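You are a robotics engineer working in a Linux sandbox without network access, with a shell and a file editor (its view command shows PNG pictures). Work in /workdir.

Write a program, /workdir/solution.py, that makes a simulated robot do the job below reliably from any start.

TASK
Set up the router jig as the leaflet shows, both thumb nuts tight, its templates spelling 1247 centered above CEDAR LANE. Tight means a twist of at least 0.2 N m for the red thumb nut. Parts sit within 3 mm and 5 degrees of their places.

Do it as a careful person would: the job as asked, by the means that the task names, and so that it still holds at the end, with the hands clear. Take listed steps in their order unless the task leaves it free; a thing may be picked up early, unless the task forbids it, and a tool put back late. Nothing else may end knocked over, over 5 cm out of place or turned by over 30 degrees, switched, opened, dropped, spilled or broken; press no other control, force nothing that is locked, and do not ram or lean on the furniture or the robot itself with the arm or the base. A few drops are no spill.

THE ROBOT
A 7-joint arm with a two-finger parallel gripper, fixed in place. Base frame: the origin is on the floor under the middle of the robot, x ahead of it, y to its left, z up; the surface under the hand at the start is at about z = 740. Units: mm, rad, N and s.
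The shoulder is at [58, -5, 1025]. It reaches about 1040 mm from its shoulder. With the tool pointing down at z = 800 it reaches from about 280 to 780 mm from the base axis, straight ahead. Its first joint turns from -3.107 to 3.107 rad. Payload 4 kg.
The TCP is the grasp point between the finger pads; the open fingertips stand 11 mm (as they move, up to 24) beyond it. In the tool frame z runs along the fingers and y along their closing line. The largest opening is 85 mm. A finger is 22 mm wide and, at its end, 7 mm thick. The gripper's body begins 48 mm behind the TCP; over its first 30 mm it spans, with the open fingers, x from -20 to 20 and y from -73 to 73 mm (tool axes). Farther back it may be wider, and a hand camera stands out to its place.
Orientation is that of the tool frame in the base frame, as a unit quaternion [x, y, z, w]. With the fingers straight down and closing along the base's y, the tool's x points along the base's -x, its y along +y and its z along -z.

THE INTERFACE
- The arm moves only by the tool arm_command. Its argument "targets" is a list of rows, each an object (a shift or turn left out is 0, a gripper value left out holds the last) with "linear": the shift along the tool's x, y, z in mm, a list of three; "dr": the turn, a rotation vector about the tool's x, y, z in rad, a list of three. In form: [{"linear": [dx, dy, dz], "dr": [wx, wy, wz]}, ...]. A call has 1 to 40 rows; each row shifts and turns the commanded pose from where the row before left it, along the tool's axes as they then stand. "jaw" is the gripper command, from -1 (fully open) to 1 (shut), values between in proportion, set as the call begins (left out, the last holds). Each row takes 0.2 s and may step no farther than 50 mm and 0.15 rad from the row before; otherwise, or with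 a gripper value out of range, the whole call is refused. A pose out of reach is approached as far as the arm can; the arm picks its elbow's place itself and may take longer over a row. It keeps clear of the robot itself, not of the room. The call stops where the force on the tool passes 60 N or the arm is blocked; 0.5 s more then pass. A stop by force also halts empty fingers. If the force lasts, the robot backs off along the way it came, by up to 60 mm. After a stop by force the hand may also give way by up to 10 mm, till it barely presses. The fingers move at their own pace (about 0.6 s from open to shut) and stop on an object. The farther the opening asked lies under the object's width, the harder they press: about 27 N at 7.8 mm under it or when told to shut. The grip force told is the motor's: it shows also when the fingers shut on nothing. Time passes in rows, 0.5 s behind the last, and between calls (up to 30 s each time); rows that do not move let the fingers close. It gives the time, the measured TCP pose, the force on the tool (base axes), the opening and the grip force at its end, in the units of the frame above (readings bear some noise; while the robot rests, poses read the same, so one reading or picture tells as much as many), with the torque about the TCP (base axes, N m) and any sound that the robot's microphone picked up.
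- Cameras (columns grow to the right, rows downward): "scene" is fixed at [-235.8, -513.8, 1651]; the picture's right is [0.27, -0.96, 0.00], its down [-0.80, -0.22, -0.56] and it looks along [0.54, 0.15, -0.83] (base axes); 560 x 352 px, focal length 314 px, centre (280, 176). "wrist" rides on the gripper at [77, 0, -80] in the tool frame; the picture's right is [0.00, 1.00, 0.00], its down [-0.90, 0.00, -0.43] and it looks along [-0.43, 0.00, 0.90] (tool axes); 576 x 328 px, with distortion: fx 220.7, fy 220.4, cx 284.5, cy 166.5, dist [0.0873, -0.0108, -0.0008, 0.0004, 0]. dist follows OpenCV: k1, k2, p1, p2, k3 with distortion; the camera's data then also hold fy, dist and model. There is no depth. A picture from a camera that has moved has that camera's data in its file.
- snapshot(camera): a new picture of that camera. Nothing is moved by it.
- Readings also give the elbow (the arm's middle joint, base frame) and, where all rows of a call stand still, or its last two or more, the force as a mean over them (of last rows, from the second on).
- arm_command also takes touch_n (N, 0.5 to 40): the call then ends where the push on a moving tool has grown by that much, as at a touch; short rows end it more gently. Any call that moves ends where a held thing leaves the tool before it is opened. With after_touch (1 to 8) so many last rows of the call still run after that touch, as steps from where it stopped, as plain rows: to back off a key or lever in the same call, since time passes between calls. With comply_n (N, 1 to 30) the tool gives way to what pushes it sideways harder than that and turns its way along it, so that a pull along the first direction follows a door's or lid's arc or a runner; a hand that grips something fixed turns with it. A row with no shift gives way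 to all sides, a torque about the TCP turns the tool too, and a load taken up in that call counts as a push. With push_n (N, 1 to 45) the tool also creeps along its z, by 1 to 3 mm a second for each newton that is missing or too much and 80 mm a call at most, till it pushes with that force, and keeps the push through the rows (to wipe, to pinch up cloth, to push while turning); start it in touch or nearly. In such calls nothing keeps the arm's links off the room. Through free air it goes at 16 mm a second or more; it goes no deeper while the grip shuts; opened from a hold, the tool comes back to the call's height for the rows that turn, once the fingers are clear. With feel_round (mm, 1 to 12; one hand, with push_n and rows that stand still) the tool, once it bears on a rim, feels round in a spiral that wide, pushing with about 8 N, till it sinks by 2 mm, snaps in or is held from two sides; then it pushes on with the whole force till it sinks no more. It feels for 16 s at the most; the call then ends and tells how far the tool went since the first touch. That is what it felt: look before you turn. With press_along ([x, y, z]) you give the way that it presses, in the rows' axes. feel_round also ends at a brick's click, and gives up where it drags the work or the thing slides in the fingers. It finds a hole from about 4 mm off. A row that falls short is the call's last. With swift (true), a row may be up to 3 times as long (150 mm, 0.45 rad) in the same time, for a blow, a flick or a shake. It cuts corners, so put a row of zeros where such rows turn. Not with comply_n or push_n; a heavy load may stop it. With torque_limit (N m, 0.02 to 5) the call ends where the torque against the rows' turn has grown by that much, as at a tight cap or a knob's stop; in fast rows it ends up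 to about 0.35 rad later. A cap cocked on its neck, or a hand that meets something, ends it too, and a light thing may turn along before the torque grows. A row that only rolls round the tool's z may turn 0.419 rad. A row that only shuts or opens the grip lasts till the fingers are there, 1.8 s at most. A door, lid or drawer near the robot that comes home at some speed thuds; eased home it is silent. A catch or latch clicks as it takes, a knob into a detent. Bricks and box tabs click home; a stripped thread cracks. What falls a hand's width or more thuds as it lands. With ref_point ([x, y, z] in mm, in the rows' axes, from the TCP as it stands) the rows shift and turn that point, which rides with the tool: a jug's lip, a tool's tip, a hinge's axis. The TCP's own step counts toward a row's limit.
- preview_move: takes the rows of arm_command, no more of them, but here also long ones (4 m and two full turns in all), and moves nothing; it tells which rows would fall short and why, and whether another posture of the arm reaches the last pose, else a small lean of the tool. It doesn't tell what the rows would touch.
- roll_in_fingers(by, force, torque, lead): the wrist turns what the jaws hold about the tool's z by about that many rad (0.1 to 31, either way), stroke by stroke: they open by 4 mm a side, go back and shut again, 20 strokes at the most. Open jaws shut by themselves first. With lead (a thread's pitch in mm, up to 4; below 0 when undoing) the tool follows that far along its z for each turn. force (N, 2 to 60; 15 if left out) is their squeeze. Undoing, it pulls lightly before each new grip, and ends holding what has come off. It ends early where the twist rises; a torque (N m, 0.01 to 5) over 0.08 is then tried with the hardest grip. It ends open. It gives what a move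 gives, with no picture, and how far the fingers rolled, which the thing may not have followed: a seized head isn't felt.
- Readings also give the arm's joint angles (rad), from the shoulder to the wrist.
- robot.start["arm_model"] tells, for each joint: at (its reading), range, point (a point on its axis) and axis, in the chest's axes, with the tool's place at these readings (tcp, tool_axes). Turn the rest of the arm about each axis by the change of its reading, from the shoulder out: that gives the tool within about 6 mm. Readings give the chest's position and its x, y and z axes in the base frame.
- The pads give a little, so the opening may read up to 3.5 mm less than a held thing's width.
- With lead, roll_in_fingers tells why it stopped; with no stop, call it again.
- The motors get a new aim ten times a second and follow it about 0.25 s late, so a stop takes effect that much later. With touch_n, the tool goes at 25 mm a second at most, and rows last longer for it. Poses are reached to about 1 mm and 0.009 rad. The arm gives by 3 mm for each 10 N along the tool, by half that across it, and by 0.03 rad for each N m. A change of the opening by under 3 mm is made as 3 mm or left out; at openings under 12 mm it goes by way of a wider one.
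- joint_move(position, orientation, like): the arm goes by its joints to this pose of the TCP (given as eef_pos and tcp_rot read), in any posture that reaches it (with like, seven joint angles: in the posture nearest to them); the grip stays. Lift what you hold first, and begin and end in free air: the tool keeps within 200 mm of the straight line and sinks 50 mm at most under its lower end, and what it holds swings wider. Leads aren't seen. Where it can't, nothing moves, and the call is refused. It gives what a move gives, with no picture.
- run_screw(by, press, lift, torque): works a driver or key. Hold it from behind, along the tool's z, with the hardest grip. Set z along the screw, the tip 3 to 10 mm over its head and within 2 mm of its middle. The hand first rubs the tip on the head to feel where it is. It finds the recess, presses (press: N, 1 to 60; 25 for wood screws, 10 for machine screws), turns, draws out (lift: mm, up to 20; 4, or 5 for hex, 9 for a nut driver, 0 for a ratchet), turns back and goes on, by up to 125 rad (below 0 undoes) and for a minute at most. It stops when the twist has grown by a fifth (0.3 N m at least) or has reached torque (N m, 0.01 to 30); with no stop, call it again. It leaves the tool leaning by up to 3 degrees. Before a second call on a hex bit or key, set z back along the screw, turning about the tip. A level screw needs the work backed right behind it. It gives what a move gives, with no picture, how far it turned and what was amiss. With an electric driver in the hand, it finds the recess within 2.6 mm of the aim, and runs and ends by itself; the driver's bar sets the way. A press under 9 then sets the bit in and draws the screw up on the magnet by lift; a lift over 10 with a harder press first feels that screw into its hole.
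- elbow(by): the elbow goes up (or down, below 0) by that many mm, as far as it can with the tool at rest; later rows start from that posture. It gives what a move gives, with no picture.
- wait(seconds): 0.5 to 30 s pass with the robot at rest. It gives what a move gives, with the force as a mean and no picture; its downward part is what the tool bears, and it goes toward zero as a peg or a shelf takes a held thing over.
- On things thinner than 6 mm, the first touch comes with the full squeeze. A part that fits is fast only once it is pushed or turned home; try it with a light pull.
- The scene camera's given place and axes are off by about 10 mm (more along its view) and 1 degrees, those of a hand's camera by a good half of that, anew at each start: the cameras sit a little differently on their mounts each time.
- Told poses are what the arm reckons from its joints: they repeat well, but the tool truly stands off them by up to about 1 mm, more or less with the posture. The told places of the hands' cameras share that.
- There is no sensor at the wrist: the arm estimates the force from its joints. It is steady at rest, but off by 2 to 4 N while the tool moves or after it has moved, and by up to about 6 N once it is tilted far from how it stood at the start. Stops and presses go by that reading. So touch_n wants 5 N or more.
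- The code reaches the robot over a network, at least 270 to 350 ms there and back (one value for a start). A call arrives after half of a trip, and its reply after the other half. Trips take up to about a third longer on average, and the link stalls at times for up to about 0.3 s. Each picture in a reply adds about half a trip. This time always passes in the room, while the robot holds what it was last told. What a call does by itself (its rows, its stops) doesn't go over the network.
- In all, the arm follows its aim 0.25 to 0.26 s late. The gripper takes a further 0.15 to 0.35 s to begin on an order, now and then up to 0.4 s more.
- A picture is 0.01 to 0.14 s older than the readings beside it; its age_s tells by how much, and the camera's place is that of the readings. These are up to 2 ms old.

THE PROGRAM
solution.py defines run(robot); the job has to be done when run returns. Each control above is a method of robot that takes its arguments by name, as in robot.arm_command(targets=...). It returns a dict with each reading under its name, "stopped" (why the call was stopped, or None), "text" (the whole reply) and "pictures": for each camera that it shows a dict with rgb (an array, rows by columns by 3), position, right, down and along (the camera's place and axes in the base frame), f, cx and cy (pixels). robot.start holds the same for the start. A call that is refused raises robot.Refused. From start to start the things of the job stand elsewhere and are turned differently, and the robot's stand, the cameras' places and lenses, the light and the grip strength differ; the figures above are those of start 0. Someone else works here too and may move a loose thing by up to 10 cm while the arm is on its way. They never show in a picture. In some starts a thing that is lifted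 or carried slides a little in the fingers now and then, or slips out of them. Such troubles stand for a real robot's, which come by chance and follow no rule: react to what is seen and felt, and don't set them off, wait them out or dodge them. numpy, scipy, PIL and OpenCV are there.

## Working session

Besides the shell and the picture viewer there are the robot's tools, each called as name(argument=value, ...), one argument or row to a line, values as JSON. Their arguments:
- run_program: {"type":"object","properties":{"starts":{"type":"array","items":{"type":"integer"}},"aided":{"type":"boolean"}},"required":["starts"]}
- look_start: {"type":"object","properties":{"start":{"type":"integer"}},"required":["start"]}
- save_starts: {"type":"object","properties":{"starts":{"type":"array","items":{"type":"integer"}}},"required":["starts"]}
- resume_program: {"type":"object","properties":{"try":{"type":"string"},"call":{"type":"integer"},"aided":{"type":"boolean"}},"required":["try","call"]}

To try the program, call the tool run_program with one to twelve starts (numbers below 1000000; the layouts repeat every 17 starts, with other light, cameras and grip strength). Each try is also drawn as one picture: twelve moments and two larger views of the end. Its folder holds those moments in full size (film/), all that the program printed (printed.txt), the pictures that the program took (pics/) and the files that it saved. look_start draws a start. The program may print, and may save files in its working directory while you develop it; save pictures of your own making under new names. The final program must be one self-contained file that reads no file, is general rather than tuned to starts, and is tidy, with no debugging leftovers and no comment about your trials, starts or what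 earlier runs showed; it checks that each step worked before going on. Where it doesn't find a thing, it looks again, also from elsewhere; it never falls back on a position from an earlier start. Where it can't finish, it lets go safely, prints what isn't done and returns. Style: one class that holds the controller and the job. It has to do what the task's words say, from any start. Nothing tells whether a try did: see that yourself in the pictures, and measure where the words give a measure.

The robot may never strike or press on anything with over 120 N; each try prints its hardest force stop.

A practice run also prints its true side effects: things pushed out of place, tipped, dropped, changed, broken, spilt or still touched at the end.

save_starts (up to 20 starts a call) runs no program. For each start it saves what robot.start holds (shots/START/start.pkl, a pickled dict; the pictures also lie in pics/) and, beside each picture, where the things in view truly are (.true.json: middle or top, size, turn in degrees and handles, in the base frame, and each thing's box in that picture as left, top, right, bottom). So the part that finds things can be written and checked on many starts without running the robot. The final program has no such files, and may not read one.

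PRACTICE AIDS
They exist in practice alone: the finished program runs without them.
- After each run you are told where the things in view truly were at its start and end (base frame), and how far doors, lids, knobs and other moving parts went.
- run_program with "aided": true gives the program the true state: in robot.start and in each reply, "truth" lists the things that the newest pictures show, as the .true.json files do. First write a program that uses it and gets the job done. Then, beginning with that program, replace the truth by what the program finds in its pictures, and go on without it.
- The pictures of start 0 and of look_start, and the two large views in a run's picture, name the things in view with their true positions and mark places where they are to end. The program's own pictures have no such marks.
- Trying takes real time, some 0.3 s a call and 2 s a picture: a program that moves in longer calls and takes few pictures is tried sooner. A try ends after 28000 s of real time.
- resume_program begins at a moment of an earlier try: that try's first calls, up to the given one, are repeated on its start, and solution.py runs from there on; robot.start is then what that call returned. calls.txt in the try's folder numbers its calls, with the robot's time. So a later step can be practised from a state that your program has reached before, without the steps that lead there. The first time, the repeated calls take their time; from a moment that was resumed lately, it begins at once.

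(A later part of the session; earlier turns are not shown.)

```bash
cd /workdir; cat src/a_head.py src/b_init.py src/z_run.py
```

```text
"""Set up the router letter jig: rails, clamp bars, thumb nuts, then 1247 above CEDAR LANE.

Poses are 4 x 4 matrices in mm. A part's frame lies in the middle of its top face, with z up and y
along the line on which it is gripped. The jig's frame lies in the middle of the bed, level with the
tops of its end blocks, with x along the writing and y toward the leaflet.
"""
from contextlib import suppress
from functools import lru_cache
from itertools import product
from types import SimpleNamespace as Record

import cv2
import numpy as np
from scipy.optimize import least_squares
from scipy.spatial.transform import Rotation

# The words, each with its row (1 is nearer the leaflet) and its first column.
WORDS = (("1247", 1, 3), ("CEDAR", -1, 0), ("LANE", -1, 6))

THICK, RAIL_TOP = 10.0, 11.0  # rails, bars and templates are equally thick
POST_X, POST_Y, STUD_TOP, DOWEL_TOP, BOARD_WIDTH = 205.0, 60.0, 33.0, 20.0, 148.0
PIN_Y, PIN_HEIGHT, COLUMNS = 17.0, 7.0, 36.0 * (np.arange(10) - 4.5)
NUT_RADIUS, NUT_HEIGHT, THREAD_PITCH, THREAD_LENGTH = 12.5, 15.0, 1.0, 6.0
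TABLE_Z, JIG_HEIGHT, MAT_HEIGHT = 740.0, 38.0, 8.0
JIG_BASE = ((-230, -95, -JIG_HEIGHT), (230, 95, -20))  # two corners

GRIP_DEPTH = 8.5  # of the fingertips under a part's top
CRUISE = STUD_TOP + 14  # the hand and what it holds travel this high over the jig
HOVER = 40.0  # the hand takes its last look from this far short of a grip
NEAR, FAR = 160.0, 260.0  # heights of the camera for close and for wide views
TOUCH, TIGHT = 6.0, 0.4  # N, N m
SLACK = 2.0  # a part is felt to be seated up to this far over its place
FIRM_DEPTH = 5.0  # a shallower grip only serves to draw a part to a better place
DETOUR = 8.0  # the cost of a grip with which a part can only be set aside
LEANS = (-0.5, 0.95)  # how far the hand can lean just over the bench, camera down and camera up
STROKE = (-0.5, np.pi / 2 - 0.5)  # the hand's leans before and after it gives a template a quarter turn
SPAN = 540.0  # the hand stays this near the middle of the jig: furniture may stand past the mats
WIDE_OPEN = 85.0
LEVEL = (20, 20, 3, .0003, .01, .1)  # how far off the pose of something that lies level may be


def shape(size, tint, faces=((0, 0),), thick=THICK, holes=(), bore=0.0, pegs=(), peg_tint=-.5, wall_tint=.5):
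    """A kind of thing: level faces of that size, with holes, and round pegs (x, y, foot, top, radius, rounding).

    A tint is a mix of R, G, B in which a face or peg stands out from what lies behind it, or a face from its walls.
    """
    return Record(size=size, tint=np.reshape(tint, (-1, 3)).astype(float), faces=faces, thick=thick, holes=holes,
                  bore=bore, pegs=np.reshape(pegs, (-1, 6)).astype(float), peg_tint=peg_tint, wall_tint=wall_tint)


GREY, PIN_HOLES = [(-1.5, 0, 1.5), (-.25, -.25, -.25), (.15, .15, .15)], [(0, -21.5), (0, 21.5)]
SHAPES = {
    "bed": shape((452, 170), (1, 0, -1), thick=JIG_HEIGHT, peg_tint=(-1, 0, 1),
                 pegs=[(x, y, 10, DOWEL_TOP if y else STUD_TOP, 3, 1)
                       for x in (-POST_X, POST_X) for y in (-POST_Y, 0, POST_Y)]),
    "wide rail": shape((440, 43), (-.4, 0, 1), holes=[(-POST_X, 0), (POST_X, 0)], bore=3.5,
                       pegs=[(x, y, 0, PIN_HEIGHT, 2, 2) for x in COLUMNS for y in (-PIN_Y, PIN_Y)]),
    "narrow rail": shape((440, 14), (-.4, 0, 1), holes=[(-POST_X, 0), (POST_X, 0)], bore=3.5,
                         pegs=[(x, 0, 0, PIN_HEIGHT, 2, 2) for x in COLUMNS]),
    "clamp bar": shape((150, 24), GREY, holes=[(-POST_Y, 0), (0, 0), (POST_Y, 0)], bore=3.3),
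    "thumb nut": shape((2 * NUT_RADIUS,) * 2, (0, 0, 0), faces=(), thick=NUT_HEIGHT, holes=[(0, 0)], bore=3,
                       pegs=[(0, 0, -9.5, 0, NUT_RADIUS, 1), (0, 0, -NUT_HEIGHT, -9.5, 7.5, 0)], peg_tint=(1, -1, 0)),
    "digit": shape((34, 54), (-1, 0, 1), holes=PIN_HOLES, bore=2.5),
    "letter": shape((34, 54), (1, 0, -1), holes=PIN_HOLES, bore=2.5),
    "back": shape((34, 54), GREY, holes=PIN_HOLES, bore=2.5, wall_tint=1.5 * np.eye(3)),  # a template, face down
}
RAILS, TEMPLATES = ("wide rail", "narrow rail"), ("digit", "letter", "back")
STOCK = {"wide rail": 1, "narrow rail": 2, "clamp bar": 2, "thumb nut": 2}
RIM, HOLE, PEG = range(3)  # the sorts of edge

# The strokes cut into the templates, as runs of x, y in mm.
GLYPHS = {
    "1": [(3.5, 13, 3.5, -13), (2.5, 12, -3, 6.5)],
    "2": [(-6.5, 10.5, -3, 12, 2, 12, 5.5, 9.5, 6.2, 5, 4, 0, -6.5, -11.7, 6.5, -11.7)],
    "4": [(4.5, 13, 4.5, -13), (-1, 7.5, -7.8, -5.3, -1, -5.5), (5, -5.5, 7.8, -5.5)],
    "5": [(5, 12, -5, 12, -6.2, 0), (-1.5, 2, 2, 1.5, 5.5, -1.5, 6.2, -6, 4, -10.5, -1, -12, -6.3, -10.3)],
    "7": [(-6.5, 12, 6, 12, -3.5, -13)],
    "A": [(-9.2, -13, 0, 12.5, 9.2, -13), (-1.2, -6.2, 1.2, -6.2)],
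    "C": [(-.7, 11.7, -3, 10.5, -6, 6, -7, 0, -6, -6, -3, -10.5, -.7, -11.7), (4.2, 11.5, 6.5, 10.3),
          (4.2, -11.5, 6.5, -10.3)],
    "D": [(-8.7, 13, -8.7, -13), (-3, 12, 2, 11.5, 6.5, 8, 8.8, 2, 8.8, -2, 6.5, -8, 2, -11.5, -3, -12)],
    "E": [(-6.2, 13, -6.2, -13), (-.5, 12, 6, 12), (-.5, 0, 5, 0), (-.5, -12, 6, -12)],
    "L": [(-6.2, 13, -6.2, -11.7, 6.5, -11.7)],
    "M": [(-9.5, -13, -9.5, 13), (-8, 12, -2.3, -6.5), (2.3, -6.5, 8, 12), (9.5, 13, 9.5, -13)],
    "N": [(-7.5, 13, -7.5, -13), (-1.9, 5.5, 6.5, -12), (7.5, 13, 7.5, -13)],
    "R": [(-7, 13, -7, -13), (-1.2, 12, 2, 11.5, 5.3, 8.5, 5.8, 4, 3.5, -.5, -1.2, -2), (0, -2, 6.5, -13)],
}


class Failed(Exception):
    """A step that did not work."""


# ---------------------------------------------------------------------------------------- geometry

def frame(position=(0, 0, 0), turn=(0, 0, 0)):
    """A pose from a position and a rotation vector or matrix."""
    pose = np.eye(4)
    turn = np.array(turn, float)
    pose[:3, :3] = turn if turn.ndim == 2 else cv2.Rodrigues(turn)[0]
    pose[:3, 3] = position
    return pose


def flat(x=0.0, y=0.0, z=0.0, yaw=0.0):
    return frame((x, y, z), (0, 0, yaw))


def inverse(pose):
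    return frame(-pose[:3, 3] @ pose[:3, :3], pose[:3, :3].T)


def carry(pose, points):
    return np.asarray(points, float) @ pose[:3, :3].T + pose[:3, 3]


def turn_of(pose):
    return Rotation.from_matrix(pose[:3, :3]).as_rotvec()


def nudged(pose, shift=(0, 0, 0), turn=(0, 0, 0)):
    """The pose shifted along, and turned in place about, the base's axes."""
    return frame(pose[:3, 3] + shift, frame(turn=turn)[:3, :3] @ pose[:3, :3])


def yaw_of(pose):
    return np.arctan2(pose[1, 0], pose[0, 0])


def gap(pose, other):
    return norm(pose[:3, 3] - other[:3, 3])


def wrap(angle):
    return (angle + np.pi) % (2 * np.pi) - np.pi


def norm(vectors):
    return np.linalg.norm(vectors, axis=-1)


def squared_up(axes):
    """The rotation nearest to three rounded axes."""
    u, _, vt = np.linalg.svd(np.array(axes, float).T)
    return u @ vt


def grid(xs, ys, z=0.0):
    x, y = np.meshgrid(xs, ys)
    return np.stack([x, y, np.full_like(x, z, dtype=float)], -1)


def ring(centre, radius, count):
    """Points on a level circle, and their outward normals."""
    angles = np.arange(count) * 2 * np.pi / count
    normals = np.stack([np.cos(angles), np.sin(angles), 0 * angles], -1)
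    return np.array([*centre, 0.0]) + radius * normals, normals


def between(start, end, pace=20.0):
    """Poses on the straight way to the end, a row apart."""
    shift, turn = end[:3, 3] - start[:3, 3], turn_of(end @ inverse(start))
    count = int(max(norm(shift) / pace, norm(turn) / 0.14)) + 1
    return [nudged(start, part * shift, part * turn) for part in np.arange(1, count + 1) / count]


def route(*corners):
    """Rows from corner to corner, with a row of rest at each; legs too short to matter are left out."""
    rows = []
    for corner in corners[1:]:
        start = rows[-1] if rows else corners[0]
        if gap(start, corner) > 2:
            rows += between(start, corner) + [corner]
    return rows


def skin(box, spacing):
    """Points on the faces of a box that is given by two corners."""
    axes = [np.linspace(low, high, int((high - low) / spacing) + 2) for low, high in zip(*box)]
    points = np.stack(np.meshgrid(*axes), -1).reshape(-1, 3)
    return points[np.any((points == box[0]) | (points == box[1]), 1)]


# ------------------------------------------------------------------------------------------ shapes

def face_edges(kind):
    """The level edges of a thing, clear of its corners: rows of point, outward normal and sort."""
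    form, rows = SHAPES[kind], []
    for middle in form.faces:
        for axis, side in product((0, 1), (-1, 1)):
            reach, normal = form.size[1 - axis] / 2 - 3, side * np.eye(3)[axis]
            places = np.linspace(-reach, reach, int(4 * reach ** 0.6))
            if kind == "bed" and axis == 1:  # between the end blocks lies the narrower work board
                rows += [[x, side * BOARD_WIDTH / 2, 0, *normal, RIM] for x in np.linspace(-178, 178, 90)]
                places = np.add.outer((-POST_X, POST_X), np.linspace(-16, 16, 20)).ravel()
            rows += [[*((*middle, 0) + normal * form.size[axis] / 2 + place * np.eye(3)[1 - axis]), *normal, RIM]
                     for place in places]
    for middle in form.holes:
        rows += [[*point, *-normal, HOLE] for point, normal in zip(*ring(middle, form.bore, 16))]
    return np.array(rows)


def peg_outline(peg, eye):
    """The outline of a round peg as seen from the eye: rows of point, outward normal and sort."""
    x, y, foot, top, radius, rounding = peg
    points, normals = ring((x, y), radius, int(4 + 4 * radius))
    facing, rows = np.sum((eye - points) * normals, 1), []
    for z, up, bevel in ((top, 1, rounding), (foot, -1, 0)):
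        outward = normals * abs(eye[2] - z) + np.outer(np.abs(facing), (0, 0, up))
        outward /= norm(outward)[:, None]
        rim = points + (0, 0, z) + bevel * (outward - normals - (0, 0, up))
        rows += list(np.c_[rim, outward, np.full(len(rim), PEG)][(facing > 0) != ((eye[2] - z) * up > 0)])
    away = np.array([x - eye[0], y - eye[1]])
    if norm(away) > 2 * radius:
        for side, z in product((-1, 1), np.linspace(foot, top - rounding, 5)[1:-1]):
            angle = np.arctan2(away[1], away[0]) + side * np.arccos(-radius / norm(away))
            cos, sin = np.cos(angle), np.sin(angle)
            rows.append([x + radius * cos, y + radius * sin, z, cos, sin, 0, PEG])
    return np.reshape(rows, (-1, 7))


def edges_in_view(kind, eye):
    """The edges of a thing that show well from the eye: rows of point, outward normal and sort."""
    def steep(edges, slant):
        return edges[norm(edges[:, :3] - eye) < slant * eye[2]]

    pegs = SHAPES[kind].pegs
    outlines = [peg_outline(peg, eye) for peg in pegs]
    if kind != "thumb nut":
        edges = steep(np.vstack([EDGES[kind], *outlines]), 1.7)
        if kind == "clamp bar":  # its walls look like its top, so the foot of a wall in view stands in for the rim
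            edges[(edges[:, 6] == RIM) & (np.sum((eye - edges[:, :3]) * edges[:, 3:6], 1) > 0), 2] = -THICK
        return edges
    rows = [steep(EDGES[kind], 3), steep(EDGES[kind] - NUT_HEIGHT * np.eye(7)[2], -3)]
    for outline, (_, _, foot, top, radius, _) in zip(outlines, pegs[::-1]):  # knob and collar hide each other
        rays = outline[:, :3] + np.arange(-30, 30)[:, None, None] * (outline[:, :3] - eye) / norm(eye)
        hidden = (norm(rays[..., :2]) < radius + 1) & (rays[..., 2] > foot - 0.5) & (rays[..., 2] < top + 0.5)
        rows.append(outline[~hidden.any(0)])
    return np.vstack(rows)


def solid_boxes(kind):
    """Boxes, as two corners each, that hold a thing's body and then its pegs."""
    form = SHAPES[kind]
    x, y = np.divide(form.size, 2)
    return np.array([((-x, -y, -form.thick), (x, y, 0))] + [JIG_BASE] * (kind == "bed")
                    + [((x - r, y - r, min(foot, 0)), (x + r, y + r, top)) for x, y, foot, top, r, _ in form.pegs])


def has_colour(kind, colours):
    """Which of the colours may be those of such a part."""
    red, green, blue = np.moveaxis(colours, -1, 0)
    if kind == "thumb nut":
        return (red > 1.1 * green + 20) & (np.abs(green - blue) < 0.2 * (red - green))
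    if kind in ("digit", "letter"):
        warmth = (red - blue) / (colours.max(-1) + 1)
        return warmth < -0.15 if kind == "digit" else warmth > 0.3
    return np.ptp(colours, axis=-1) < 0.25 * (colours.max(-1) + 10)


def lightness(kind, colours):
    """A measure in which a part's top is lighter than its holes; the holes in a grey back show their colour."""
    return colours.min(-1) if kind == "back" else colours.max(-1)


def holes_of(part):
    return carry(part.pose, [(*hole, 0) for hole in SHAPES[part.kind].holes])


def corners_of(part):
    return carry(part.pose, list(product(*BOXES[part.kind][0].T)))


def levelled(kind, pose):
    """The pose without any slope of under 3 mm across the part, and along which of x and y that leaves it level."""
    if kind == "thumb nut":
        pose = pose @ flat(yaw=np.arctan2(-pose[2, 1], -pose[2, 0]))
    level = (np.abs(pose[2, :2]) * SHAPES[kind].size < 3) & (abs(pose[2, 2]) > 0.8)
    x, y = pose[2, :2] * level * np.sign(pose[2, 2])
    return pose @ frame(turn=(-y, x, 0)), level


def between_pads(grip, kind, share=1.0):
    """A part's pose in the tool frame, brought by that share to where the two pads centre and square it."""
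    side = grip[:3, np.abs(grip[1, :2]).argmax()]
    turn = np.cross(side, (0, np.sign(side[1]), 0))
    if kind == "thumb nut":
        turn = grip[1, 2] * np.cross((0, 1, 0), grip[:3, 2])
    return nudged(grip, (0, -share * grip[1, 3], 0), share * turn)


def uprighted(grip):
    """A part's pose in the tool frame, turned as far as it would be left tipped when the hand sets it down."""
    lean = np.arctan2(grip[0, 2], -grip[2, 2])
    return nudged(grip, turn=(0, lean - np.clip(lean, *LEANS), 0))


def glyph_face(strokes):
    """A template's face, 1 where it is solid, at 2 pixels a mm over x -14 .. 14 and y -25 .. 25."""
    face = np.full((408, 232), 255, np.uint8)
    for stroke in strokes:
        run = np.round(np.reshape(stroke, (-1, 2)) * 8 + (115.5, 203.5)).astype(np.int32)
        cv2.polylines(face, [run], False, 0, 28)
    face[:97] = face[311:] = 255
    for row in (32, 376):
        cv2.circle(face, (116, row), 20, 0, -1)
    return cv2.GaussianBlur(face.astype(np.float32) / 255, (0, 0), 5)[4::4, 4::4]


def fingertip(opening):
    """How far the fingertips stand beyond the TCP."""
    return float(np.interp(opening, (0, 20, 30, 42, 55, 64, 75, 85), (24, 24, 23.5, 22.3, 20, 18, 14.8, 11)))


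def hand_boxes(opening):
    """Boxes in the tool frame, as two corners each, that hold the two fingers, then their links and the palm."""
    half, tip = opening / 2, fingertip(opening)
    boxes = [((-11.3, side * (half - .3), tip - 40), (11.3, side * (half + 7.3), tip + .3)) for side in (-1, 1)]
    for side in (-1, 1):
        boxes += [((-14, side * (half + 6), tip - 45), (14, side * (half + 16), tip - 20)),
                  ((-20, side * (half + 2), -70), (20, side * (half / 2 + 58), tip - 38))]
    return np.sort(np.array(boxes + [((-20, -45, -80), (20, 45, -48))], float), axis=1)


@lru_cache(maxsize=None)
def hand_points(opening):
    """Points on the hand, its camera and the wrist, in the tool frame."""
    boxes = hand_boxes(opening)
    behind = np.array([((40, -48, -115), (102, 48, -68)), ((-48, -48, -300), (48, 48, -80))], float)
    return np.vstack([skin(box, spacing) for some, spacing in ((boxes[:2], 3), (boxes[2:], 9), (behind, 25))
                      for box in some])


def like_turns(kind):
    """The turns about z that leave a part looking the same."""
    return (0.0,) if kind in TEMPLATES else ANY_TURN if kind == "thumb nut" else (0.0, np.pi)


def tipped_grips(part):
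    """The ways to grip a part that has tipped over, so as to turn it upright."""
    width, ways = SHAPES[part.kind].size[1], []
    middle, up = carry(part.pose, (0, 0, -THICK / 2)), part.pose[:3, 2]
    floor = middle[2] - THICK / 2 * abs(up[2]) - SHAPES[part.kind].size[0] / 2 * norm(up[:2])
    for turn, lean in product(ANY_TURN + np.arctan2(up[1], up[0]), np.linspace(*LEANS, 15)):
        tool = flat(*middle, turn) @ FINGERS_DOWN @ frame(turn=(0, lean, 0)) @ frame((0, 0, 3 - fingertip(width)))
        lowest = middle[2] - 3 * np.cos(lean) - 11.3 * np.sin(abs(lean))
        hold = inverse(part.pose) @ nudged(tool, (0, 0, max(0.0, floor + 1.2 - lowest)))
        left = norm(turn_of(hold @ uprighted(inverse(hold))))
        if abs(hold[2, 1]) < 0.2:
            ways.append(Record(hold=hold, width=width, opening=width + 10, depth=GRIP_DEPTH, aside=True,
                               cost=20 * left + 4 * abs(lean)))
    return ways


def leaning(height, lean):
    """The tool's pose on a template, with the fingertips about that high over what it lies on."""
    tips = flat(z=height - THICK + 1.7) @ FINGERS_DOWN @ frame(turn=(0, lean, 0))
    return tips @ frame((0, 0, -fingertip(SHAPES["back"].size[1])))


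def pin_grips():
    """The ways to lift a narrow rail by its two middle pins, where there is no room beside it."""
    width, depth = COLUMNS[5] - COLUMNS[4] + 4, PIN_HEIGHT - 1.2
    hand = FINGERS_DOWN @ frame((0, 0, -fingertip(width)))
    return [Record(hold=flat(0, shift, PIN_HEIGHT - depth, turn) @ hand, width=width, opening=width + 8, depth=depth,
                   aside=True, cost=DETOUR + 0.2 * abs(shift)) for shift in (0, 6, -6) for turn in ANY_TURN[3::6]]


def grip_on(part, choice):
    """A choice of grip worked out: the tool's pose on the part, as deep as what the part lies on allows."""
    form = SHAPES[part.kind]
    width = form.size[not choice.across]
    opening = round(width * np.cos(choice.roll) + THICK * np.sin(abs(choice.roll))) + 2 * choice.play
    axes = flat(z=-THICK / 2, yaw=choice.turn) @ frame((choice.shift, 0, 0), (choice.roll, 0, 0))
    hand = FINGERS_DOWN @ frame(turn=(0, choice.lean, 0)) @ frame((0, 0, -fingertip(width)))
    tips = np.array([carry(axes @ hand, list(product((-11.3, 11.3), (side * width / 2, side * (opening / 2 + 7.3)),
                                                     [fingertip(width)]))) for side in (-1, 1)])
    under = np.clip(tips, *BOXES[part.kind][0]) * (1, 1, 0) - (0, 0, form.thick)
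    depth = -tips[:, ::2, 2].min(1).max()
    lift = max(depth - GRIP_DEPTH, 1.2 + ((under - tips) @ part.pose[2, :3]).max())
    return Record(hold=axes @ flat(z=lift) @ hand, width=width, opening=opening, depth=depth - lift,
                  aside=choice.across or depth - lift < FIRM_DEPTH or part.kind == "back",
                  cost=choice.cost + DETOUR * (depth - lift < FIRM_DEPTH))


def grip_choices(kind):
    """The ways to grip a part that lies right side up.

    The hand turns about the part's z, leans about its closing line, rolls about its own x, shifts along
    the part, and opens by some play on either side. A template may also be gripped across, to set it aside.
    """
    turns = ANY_TURN[::3] if kind in TEMPLATES else like_turns(kind)
    shifts = (0, 3, -3, 6, -6, 9, -9) if kind in TEMPLATES else (0, 12, -12, 24, -24) if kind == "clamp bar" else (0,)
    rolls = (0, .04, -.04, .08, -.08) if kind in TEMPLATES else np.arange(-6, 7) * 0.05
    choices = [Record(turn=turn, lean=lean, roll=roll, shift=shift, play=play,
                      across=kind in TEMPLATES and abs(np.sin(turn)) > 0.5)
               for turn, lean, roll, shift, play in product(turns, (0, .2, -.2, .35, .5, .65), rolls, shifts, (4, 2))]
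    for choice in choices:
        choice.cost = (8 * abs(choice.lean) + 15 * abs(choice.roll) + 0.2 * abs(choice.shift) + 0.7 * (4 - choice.play)
                       + DETOUR * choice.across)
    return choices


HALF_TURN, ANY_TURN = flat(yaw=np.pi), np.arange(12) * np.pi / 6
ROLLS = [frame(turn=(roll, 0, 0)) for roll in (0, -.15, .15, -.3, .3)]
GRIPS = {kind: grip_choices(kind) for kind in SHAPES}
EDGES = {kind: face_edges(kind) for kind in SHAPES}
BOXES = {kind: solid_boxes(kind) for kind in SHAPES}
FACES = {sign: glyph_face(strokes) for sign, strokes in GLYPHS.items()}
FACE_POINTS = grid(np.arange(-28, 29) / 2, np.arange(-50, 51) / 2)
FINGERS_DOWN = frame(turn=(np.pi, 0, 0))  # the tool, with the camera on the side of +x


class RouterJigJob:
    """Looks, moves and does the job."""

    def __init__(self, robot):
        self.robot = robot
        self.troubles = (Failed, robot.Refused, np.linalg.LinAlgError)
        self.state = robot.start
        self.arm = robot.start["arm_model"]
        self.chest = np.array(robot.start["chest position"])
        self.aim = self.tool()  # the commanded pose, from which the next rows start
        wrist = robot.start["pictures"]["wrist"]
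        camera = frame(wrist["position"], squared_up([wrist[k] for k in ("right", "down", "along")]))
        self.mount = inverse(frame(self.state["eef_pos"], squared_up(self.arm["tool_axes"]))) @ camera
        self.mount_error = np.eye(4)  # from where the hand camera is told to be to where it is
        self.calibrated = False
        self.balance = np.ones(3, np.float32)  # the gains of red, green and blue
        self.table = TABLE_Z
        self.jig, self.jig_in_doubt = None, False
        self.loose, self.placed = [], []
        self.vacated, self.blocked = [], []  # where parts have lain, and where the fingers got no hold
        self.doubted = None  # the part that a last look has not found
        self.lost = set()  # the signs of templates that have gone astray, and so may lie face down
        self.held = None  # the part in the fingers; its grip is its pose in the tool frame



def run(robot):
    RouterJigJob(robot).work()
```

```bash
cd /workdir; cat src/c_vision.py
```

```text
    # ------------------------------------------------------------------------------------ pictures

    def view_of(self, picture, opening=None):
        """A picture with its lens and pose; one from the hand also knows the tool's pose and opening."""
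        told = frame(picture["position"], squared_up([picture[k] for k in ("right", "down", "along")]))
        lens = (picture["f"], picture.get("fy", picture["f"]), picture["cx"], picture["cy"])
        image = cv2.GaussianBlur(np.minimum(np.asarray(picture["rgb"], np.float32) * self.balance, 255), (0, 0), 0.5)
        tool = None if opening is None else told @ inverse(self.mount)
        return Record(image=image, lens=lens, dist=picture.get("dist", np.zeros(5)), told=told, tool=tool,
                      opening=opening, stray=np.eye(4))

    def set_balance(self, view):
        """Take the commonest colour in a view, that of the bench, as grey from now on."""
        pixels = cv2.blur(view.image, (5, 5))[::4, ::4].reshape(-1, 3)
        hues = np.log(pixels[(pixels.min(1) > 20) & (pixels.max(1) < 245)])
        hues -= hues.mean(1, keepdims=True)
        cast = np.zeros(3)
        for scale in np.geomspace(0.2, 0.04, 12):
            cast = np.average(hues, 0, np.exp(-0.5 * (norm(hues - cast) / scale) ** 2))
        balance = self.balance * np.exp(-cast)
        balance = np.float32(balance / balance.min())
        view.image, self.balance = np.minimum(view.image * balance / self.balance, 255), balance
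        return view

    def eye(self, view):
        return view.told if view.tool is None else view.told @ self.mount_error @ view.stray

    def project(self, view, points, eye=None):
        local = carry(inverse(self.eye(view) if eye is None else eye), points)
        x, y = np.moveaxis(np.clip(local[..., :2] / np.maximum(local[..., 2:], 1e-3), -1.6, 1.6), -1, 0)
        k1, k2, p1, p2, k3 = view.dist
        fx, fy, cx, cy = view.lens
        r = x * x + y * y
        gain = 1 + r * (k1 + r * (k2 + r * k3))
        return np.stack([fx * (x * gain + 2 * p1 * x * y + p2 * (r + 2 * x * x)) + cx,
                         fy * (y * gain + p1 * (r + 2 * y * y) + 2 * p2 * x * y) + cy], -1)

    def in_sight(self, view, points):
        """Which points lie in the picture and are not hidden by the hand."""
        pixels = self.project(view, points)
        seen = np.all((pixels > 2) & (pixels < np.array(view.image.shape[1::-1]) - 3), -1)
        if view.tool is not None:
            eye = (self.mount @ self.mount_error)[:3, 3]
            rays = (carry(inverse(view.tool), points) - eye + 1e-9).astype(np.float32)
            slack = 0.0 if self.calibrated else 8.0
            for low, high in hand_boxes(view.opening):
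                a, b = (low - slack - eye) / rays, (high + slack - eye) / rays
                enter, leave = np.minimum(a, b).max(-1), np.maximum(a, b).min(-1)
                seen &= (enter > leave) | (enter > 1) | (leave < 0)
        return seen

    @staticmethod
    def sample(view, pixels):
        where = pixels.astype(np.float32).reshape(-1, pixels.shape[-2], 2)
        colours = cv2.remap(view.image, where, None, cv2.INTER_CUBIC, borderMode=cv2.BORDER_REPLICATE)
        return np.maximum(colours, 0).reshape(*pixels.shape[:-1], 3)

    def colours(self, view, points):
        """The colours that the view shows at a grid of points, and which of them are in sight."""
        return self.sample(view, self.project(view, points)), self.in_sight(view, points)

    # ------------------------------------------------------------------------------- fitting edges

    def match_edges(self, kind, pose, view, reach):
        """Find a thing's edges within reach pixels of where the pose puts them.

        Gives each edge's offset in pixels, how far to trust it, and how a small twist of the thing or of
        the camera would move it.
        """
        def pixel(local):
            return self.project(view, carry(pose, local))

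        form, to_eye = SHAPES[kind], inverse(self.eye(view)) @ pose
        edges = edges_in_view(kind, inverse(to_eye)[:3, 3])
        for margin in (-1.5, 1.5):
            edges = edges[self.in_sight(view, carry(pose, edges[:, :3] + margin * edges[:, 3:6]))]
        if not len(edges):
            return np.zeros((0, 15))
        points, normals, sort = edges[:, :3], edges[:, 3:6], edges[:, 6]
        centres = pixel(points)
        slopes = np.stack([pixel(points + 0.01 * axis) - centres for axis in np.eye(3)], -1) / 0.01
        along = np.einsum("nij,nj->ni", slopes, np.cross((0, 0, 1.0), normals))
        along /= np.maximum(norm(along), 1e-9)[:, None]
        across = along[:, ::-1] * (1, -1)
        across *= np.sign(np.einsum("ni,nij,nj->n", across, slopes, normals))[:, None]
        gains = np.einsum("ni,nij->nj", across, slopes)

        # Where the wall below a rim shows, the top stands out by being brighter; a sliver of wall blurs the edge.
        wall = np.where((sort == RIM) & (points[:, 2] == 0), -gains[:, 2] * form.thick, 0)
        tint = np.select([(sort == PEG)[:, None, None], ((sort == HOLE) | (wall > 3))[:, None, None]],
                         [np.array(form.peg_tint), form.wall_tint], form.tint)
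        steps = np.arange(-reach - 1, reach + 1.01, 0.25)
        line = centres[:, None] + across[:, None] * steps[:, None]
        width = np.where(sort == RIM, 1.2, 0.4)[:, None, None] * along[:, None]
        profile = sum(self.sample(view, line + k * width) for k in (-1, 0, 1)) / 3
        fall = np.einsum("nsc,nkc->nsk", profile[:, :-4] - profile[:, 4:], tint).max(-1)
        steps = steps[2:-2]
        peaks = (fall[:, 1:-1] >= fall[:, :-2]) & (fall[:, 1:-1] > fall[:, 2:])
        merit = np.where(peaks, fall[:, 1:-1], 0) * np.exp(-0.5 * (steps[1:-1] / reach) ** 2)
        best, each = merit.argmax(1) + 1, np.arange(len(points))
        before, top, after = (fall[each, best + k] for k in (-1, 0, 1))
        offset = steps[best] + 0.125 * (before - after) / np.minimum(before - 2 * top + after, -1e-6)
        strength = np.where(merit.max(1) > 1.0, top, 0.0)
        trust = strength ** 2 / (strength ** 2 + 36) * np.select([sort == HOLE, wall > 3, wall > 0.4], [20, 2, .2], 5)
        seen_gains = gains @ to_eye[:3, :3].T
        return np.c_[np.where(strength > 0, offset, 9.0), trust, sort, gains, np.cross(points, gains),
                     -seen_gains, -np.cross(carry(to_eye, points), seen_gains)]

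    def fit(self, kind, pose, views, reaches=(5, 3, 2, 1.5), spread=(20, 20, 5, .3, .3, .5)):
        """Fit a thing to its edges in the views; spread is how far each of its six freedoms may be off.

        Each sort of edge may also seem swollen or shrunk. Gives the pose, the share of each sort of edge
        that agrees with it, as a score the share of the outline in the worst view, and the last linear system.
        """
        start, stiffness = pose, 1 / np.square([*spread, .3, .3, .3])
        for reach in reaches:
            matches = [self.match_edges(kind, pose, view, reach) for view in views]
            found = np.vstack(matches)
            if len(found) < 12:
                return Record(pose=pose, shares=np.zeros(3), score=0.0, sure=False, match=0.0)
            offset, trust, sorts = found[:, 0], found[:, 1], found[:, 2:3] == (RIM, HOLE, PEG)
            slopes = np.c_[found[:, 3:9], sorts]
            gone = inverse(start) @ pose
            gone, step = np.r_[gone[:3, 3], turn_of(gone), 0, 0, 0], np.zeros(9)
            for scale in np.geomspace(reach, max(0.35, reach / 6), 6):
                weight = trust / (1 + ((offset - slopes @ step) / scale) ** 2) ** 2
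                system = (slopes.T * weight) @ slopes + np.diag(stiffness)
                step = np.linalg.solve(system, (slopes.T * weight) @ offset - stiffness * gone)
            pose = pose @ frame(step[:3], step[3:6])
        rest = offset - slopes @ step
        agree, outline = np.abs(rest) < 0.7, sorts[:, RIM if SHAPES[kind].faces else PEG]
        sources = np.repeat(np.arange(len(views)), [len(match) for match in matches])
        outlines = [outline & (sources == k) for k in range(len(views))]
        scores = [agree[some].mean() for some in outlines if some.sum() > 9]
        shares, score = agree @ sorts.astype(float) / np.maximum(sorts.sum(0), 1), min(scores, default=0.0)
        return Record(pose=pose, shares=shares, score=score, sure=score > 0.45 or shares[HOLE] > 0.75,
                      match=np.mean(np.exp(-2 * rest ** 2)), rest=rest, weight=weight, slopes=slopes,
                      camera_slopes=found[:, 9:], system=system, sources=sources)

    def fit_nut(self, middle, views):
        """Fit a nut that stands, leans, or lies on its rim or on its head."""
        lies = [(0, 0), (np.pi, 0), *product((np.pi / 4, np.pi / 2), np.arange(8) * np.pi / 4)]
        fits = [self.fit("thumb nut", flat(*middle, yaw) @ frame(turn=(0, tilt, 0)) @ flat(z=THICK / 2), views,
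                         (10, 6, 4, 3, 2, 1.5), (20, 20, 10, .2, .2, .01)) for tilt, yaw in lies]
        return max(fits, key=lambda fitted: fitted.match + 0.05 * fitted.pose[2, 2])

    def measure(self, kind, pose, views):
        """Fit a part that lies by itself; it is taken to lie level unless a slope fits clearly better."""
        reaches, even, margin = (8, 6, 4, 3, 2, 1.5), flat(*pose[:3, 3], yaw_of(pose)), 0.05
        if kind == "thumb nut":
            rough = self.fit_nut(carry(pose, (0, 0, -THICK / 2)), views)
            margin += 0.15 * (pose[2, 3] > self.jig[2, 3] + STUD_TOP)  # a stud in its hole is misleading
        else:
            starts = [(pose, .2)] + [(even @ roll, .0003) for roll in ROLLS]
            rough = max((self.fit(kind, start, views, reaches, (20, 20, 10, free, .2, .3)) for start, free in starts),
                        key=lambda fitted: fitted.match)
        pose, level = levelled(kind, rough.pose)
        sloped = self.fit(kind, pose, views, (2, 1.5), (5, 5, 5, *np.where(level[::-1], .0003, .1), .1))
        even = self.fit(kind, even, views, reaches, (20, 20, 10, .0003, .0003, .3))
        return sloped if sloped.match > even.match + margin else even

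    # ------------------------------------------------------------------------------- finding parts

    def plan_view(self, view, height, pixel=1.0):
        """The level plane at that height as the view shows it: its points, colours and what is in sight."""
        eye = self.eye(view)
        above = eye[2, 3] - height
        middle = eye[:2, 3] + eye[:2, 2] * 0.5 * above
        span = np.arange(-1.25 * above, 1.25 * above, pixel)
        points = grid(middle[0] + span, middle[1] + span, height)
        seen = self.in_sight(view, points[::3, ::3]).astype(np.uint8)
        seen = cv2.erode(np.kron(seen, np.ones((3, 3), np.uint8))[:len(span), :len(span)], np.ones((5, 5)))
        return Record(points=points, image=self.sample(view, self.project(view, points)), seen=seen > 0)

    @staticmethod
    def find_holes(kind, plan, least):
        """Round dark spots that may be holes in such a part."""
        smooth, radius = cv2.GaussianBlur(plan.image, (0, 0), 0.8), SHAPES[kind].bore
        light = lightness(kind, smooth) + 6
        shifts = np.round(ring((0, 0), radius + 1.7, 8)[0][:, :2]).astype(int)
        around = np.sort([np.roll(light, shift, (0, 1)) for shift in shifts], 0)[1]
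        depth = np.where(plan.seen, 1 - cv2.GaussianBlur(light, (0, 0), radius / 2.5) / around, 0)
        rows, columns = np.nonzero((depth > least) & (depth == cv2.dilate(depth, np.ones((7, 7)))))
        colours = np.median([smooth[(rows + r) % len(light), (columns + c) % len(light)] for r, c in shifts], 0)
        return plan.points[rows, columns][has_colour(kind, colours.reshape(-1, 3))]

    @staticmethod
    def hole_pairs(spots, kind, slack):
        """The level poses that put a part's two end holes on two of the spots."""
        first, last = np.array(SHAPES[kind].holes, float)[[0, -1]]
        gaps = norm(spots[:, None] - spots[None])
        own = np.arctan2(*(last - first)[::-1])
        return [flat(*(spots[i] + spots[j]) / 2, np.arctan2(*(spots[j] - spots[i])[1::-1]) - own)
                for i, j in np.argwhere(np.triu(np.abs(gaps - norm(last - first)) < slack))]

    def colour_share(self, kind, pose, views):
        """How much of a line along a part's top has the part's colour in the views."""
        reach = SHAPES[kind].size[0] / 2 - 3
        line = carry(pose, grid(np.linspace(-reach, reach, 40), [16.0 * (kind in TEMPLATES)]))
        right = np.concatenate([has_colour(kind, colours[seen]) for colours, seen in
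                                (self.colours(view, line) for view in views)])
        return right.sum() / max(len(right), 1)

    def signs_of(self, kind):
        if kind == "back":
            return [sign for sign in GLYPHS if sign in self.lost]
        return [sign for sign in GLYPHS if sign.isdigit() == (kind == "digit")]

    def read_glyph(self, kind, pose, view):
        """The sign on a template: how well it matches, the sign, and the template's upright pose."""
        colours, seen = self.colours(view, carry(pose, FACE_POINTS * (-1 if kind == "back" else 1, 1, 1)))
        if seen.mean() < 0.7:
            return 0.0, None, pose
        light = lightness(kind, colours)
        face = (light / (cv2.blur(cv2.dilate(light, np.ones((13, 13))), (13, 13)) + 1))[seen]
        face = (face - face.mean()) / (face.std() + 1e-6)
        readings = [(float(np.mean(face * (model[seen] - model[seen].mean())) / model[seen].std()), sign, pose @ turn)
                    for sign in self.signs_of(kind)
                    for model, turn in ((FACES[sign], np.eye(4)), (FACES[sign][::-1, ::-1], HALF_TURN))]
        return max(readings, key=lambda reading: reading[0])

    def find_templates(self, view, plan):
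        found = []
        for kind in filter(self.signs_of, TEMPLATES):
            guesses = [self.read_glyph(kind, pose, view)
                       for pose in self.hole_pairs(self.find_holes(kind, plan, 0.15), kind, 8)]
            for (match, _, guess), tilt in product(sorted(guesses, key=lambda guess: -guess[0]), (0, .35, -.35)):
                if match > 0.3 + abs(tilt) / 2 and all(norm(guess[:2, 3] - other.pose[:2, 3]) > 25 for other in found):
                    fitted = self.fit(kind, guess @ frame(turn=(0, tilt, 0)), [view], (4, 4, 3, 2, 1.5),
                                      (20, 20, 12, .3, .3, .5))
                    match, sign, pose = self.read_glyph(kind, fitted.pose, view)
                    if match > 0.75 and fitted.score > 0.4:
                        found.append(Record(kind=kind, sign=sign, pose=pose, score=match, view=view))
        return found

    def find_strips(self, kinds, views, plans):
        """The rails or clamp bars in the views, found by their end holes and tried by their edges."""
        form, spots = SHAPES[kinds[0]], []
        for view, plan in zip(views, plans):
            spots += [Record(place=place, view=view, off=norm(place - self.eye(view)[:3, 3]))
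                      for place in self.find_holes(kinds[0], plan, 0.3)]
        spots = [spot for spot in spots if not any(other.off < spot.off and other.view is not spot.view
                                                   and norm(other.place - spot.place) < 6 for other in spots)]
        found, reach = [], form.holes[-1][0]
        for guess in self.hole_pairs(np.reshape([spot.place for spot in spots], (-1, 3)), kinds[0], reach / 6):
            ends = [min(spots, key=lambda spot: norm(spot.place - end)).view
                    for end in carry(guess, [(-reach, 0, 0), (reach, 0, 0)])]
            ends = ends[:1] if ends[0] is ends[1] else ends
            if self.colour_share(kinds[0], guess, ends) < 0.8:
                continue
            for kind in kinds:
                fitted = self.fit(kind, guess, ends, (5, 4, 3, 2, 1.5), (20, 20, 20, .1, .15, .5))
                if kind == "clamp bar" and fitted.shares[HOLE] > 0.6:
                    fitted = self.measure(kind, fitted.pose, ends)
                least = (.5, .65, .4) if kind in RAILS else (.7, .85, 0)
                if np.all(np.r_[fitted.score, fitted.shares[HOLE:]] >= least):
                    found.append(Record(kind=kind, sign=None, pose=fitted.pose, score=fitted.shares.sum()))
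        return found

    def find_nuts(self, view, plan):
        mask = np.uint8(has_colour("thumb nut", plan.image) & plan.seen)
        _, _, boxes, middles = cv2.connectedComponentsWithStats(cv2.morphologyEx(mask, cv2.MORPH_OPEN, np.ones((5, 5))))
        found = []
        for box, middle in zip(boxes[1:], middles[1:]):
            if 250 < box[4] < 1500:
                fitted = self.fit_nut(plan.points[0, 0] + (*middle, 0), [view])
                if fitted.score > 0.6:
                    found.append(Record(kind="thumb nut", sign=None, pose=fitted.pose, score=fitted.match))
        return found

    def find_parts(self, views, levels):
        """The parts in the views whose tops lie near one of the levels, the best find for each."""
        found, kept = [], []
        for level in levels:
            plans = [self.plan_view(view, level) for view in views]
            if self.count(self.placed, RAILS) < 3:
                found += self.find_strips(RAILS, views, plans)
            for view, plan in zip(views, plans):
                found += self.find_templates(view, plan) + self.find_nuts(view, plan)
                found += self.find_strips(("clamp bar",), [view], [plan])
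        for part in sorted(found, key=lambda part: -part.score):
            if 5 < part.pose[2, 3] - self.table < 90 and not any(self.alike(part, other) for other in kept):
                kept.append(Record(kind=part.kind, sign=part.sign, pose=levelled(part.kind, part.pose)[0]))
        return kept

    @staticmethod
    def alike(part, other):
        """Whether two finds may be of one thing."""
        kin = any(part.kind in kinds and other.kind in kinds for kinds in (RAILS, TEMPLATES, [part.kind]))
        offset = carry(inverse(other.pose), part.pose[:3, 3])
        return kin and np.all(np.abs(offset) < (*np.divide(SHAPES[other.kind].size, 2) + 2, 30))

    @staticmethod
    def count(parts, kinds):
        return sum(part.kind in kinds for part in parts)

    def find_bed(self, view):
        """The bed's rough pose and how well it matches: a broad board of light wood on a green base."""
        span = np.arange(-1000, 1000, 5.0)
        colours, seen = self.colours(view, grid(span, span, TABLE_Z + JIG_HEIGHT))
        red, green, blue = np.moveaxis(colours * seen[..., None], -1, 0)
        wood = np.clip((red - blue) / np.median(view.image) - 0.2, 0, 0.3) / 0.3 * (green > 0.55 * red)
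        base = np.clip((green - red) / (green + red + 10) - 0.04, 0, 0.06) / 0.06
        near = np.hypot(*np.meshgrid(span, span)) < 850
        best = (-1.0, None)
        for yaw in np.radians(np.arange(0, 180, 3)):
            x, y = np.abs(np.moveaxis(carry(flat(yaw=-yaw), grid(span[148:253], span[148:253])), -1, 0))[:2]
            board, beside = (x < 222) & (y < 70), (x < 240) & (y < 105) & ((x > 228) | (y > 80))
            board, beside = (np.float32(mask / mask.sum()) for mask in (board, beside))
            match = (cv2.filter2D(wood, -1, board - beside) + cv2.filter2D(base, -1, beside)) * near
            row, column = np.unravel_index(match.argmax(), match.shape)
            if match[row, column] > best[0]:
                best = (match[row, column], flat(span[column], span[row], TABLE_Z + JIG_HEIGHT, yaw))
        match, pose = best
        return match, pose if pose[:2, 1] @ pose[:2, 3] > 0 else pose @ HALF_TURN

    # --------------------------------------------------------------------- calibrating the camera

    def calibrate(self, views):
        """Find how the hand camera truly sits, from templates that are seen from several sides."""
        groups = []
        for view in views:
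            for part in self.find_templates(view, self.plan_view(view, self.table + MAT_HEIGHT + THICK)):
                group = next((g for g in groups if g[0].sign == part.sign and gap(g[0].pose, part.pose) < 55), None)
                groups.append([part]) if group is None else group.append(part)
        groups = [group for group in groups if len(group) > 2]
        if len(groups) < 4:
            raise Failed("too few templates are in sight to calibrate the camera")
        in_camera = [[(part.view.told, carry(inverse(self.eye(part.view)), holes_of(part))) for part in group]
                     for group in groups]

        def scatter(error):
            mount_error = frame(error[:3], error[3:] / 200)
            places = [np.array([carry(told @ mount_error, holes) for told, holes in finds]) for finds in in_camera]
            return np.concatenate([(place - np.median(place, 0)).ravel() for place in places] + [error / 30])

        error = least_squares(scatter, np.zeros(6), loss="soft_l1").x
        firsts = [inverse(self.eye(group[0].view)) @ group[0].pose for group in groups]
        self.mount_error, self.calibrated = frame(error[:3], error[3:] / 200), True
        marks = [Record(kind=group[0].kind, pose=self.eye(group[0].view) @ first,
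                        views=[part.view for part in group]) for group, first in zip(groups, firsts)]
        self.refine_mount(marks, (6, 4, 3), (3, 2), (2, 1.5))
        self.table = np.median([mark.pose[2, 3] for mark in marks]) - MAT_HEIGHT - THICK
        return marks

    def refine_mount(self, marks, *rounds):
        """Fit the camera's mount and the marks' poses to all their edges at once.

        Each view may also stray a little by itself, as the arm never stands just where it reckons.
        """
        views = list({id(view): view for mark in marks for view in mark.views}.values())
        stiffness = 1 / np.square([10, 10, 10, .05, .05, .05] + [.2, .2, .2, .0006, .0006, .0006] * len(views))
        for reaches in rounds:
            strays = np.ravel([np.zeros(6)] + [np.r_[view.stray[:3, 3], turn_of(view.stray)] for view in views])
            system, pull = np.diag(stiffness), -stiffness * strays
            fits = [self.fit(mark.kind, mark.pose, mark.views, reaches) for mark in marks]
            for mark, fitted in zip(marks, fits):
                mark.pose = fitted.pose
                if fitted.score > 0.3:
                    shares = np.array([[True] + [view is other for other in views] for view in mark.views])
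                    slopes = (shares[fitted.sources, :, None] * fitted.camera_slopes[:, None]).reshape(-1, len(pull))
                    shared = (slopes.T * fitted.weight) @ fitted.slopes
                    system += (slopes.T * fitted.weight) @ slopes - shared @ np.linalg.solve(fitted.system, shared.T)
                    pull += (slopes.T * fitted.weight) @ fitted.rest
            steps = [frame(step[:3], step[3:]) for step in np.linalg.solve(system, pull).reshape(-1, 6)]
            self.mount_error = self.mount_error @ steps[0]
            for view, step in zip(views, steps[1:]):
                view.stray = view.stray @ step
        if np.median([fitted.shares[HOLE] for fitted in fits]) < 0.75:
            raise Failed("the views do not agree on how the camera sits")
```

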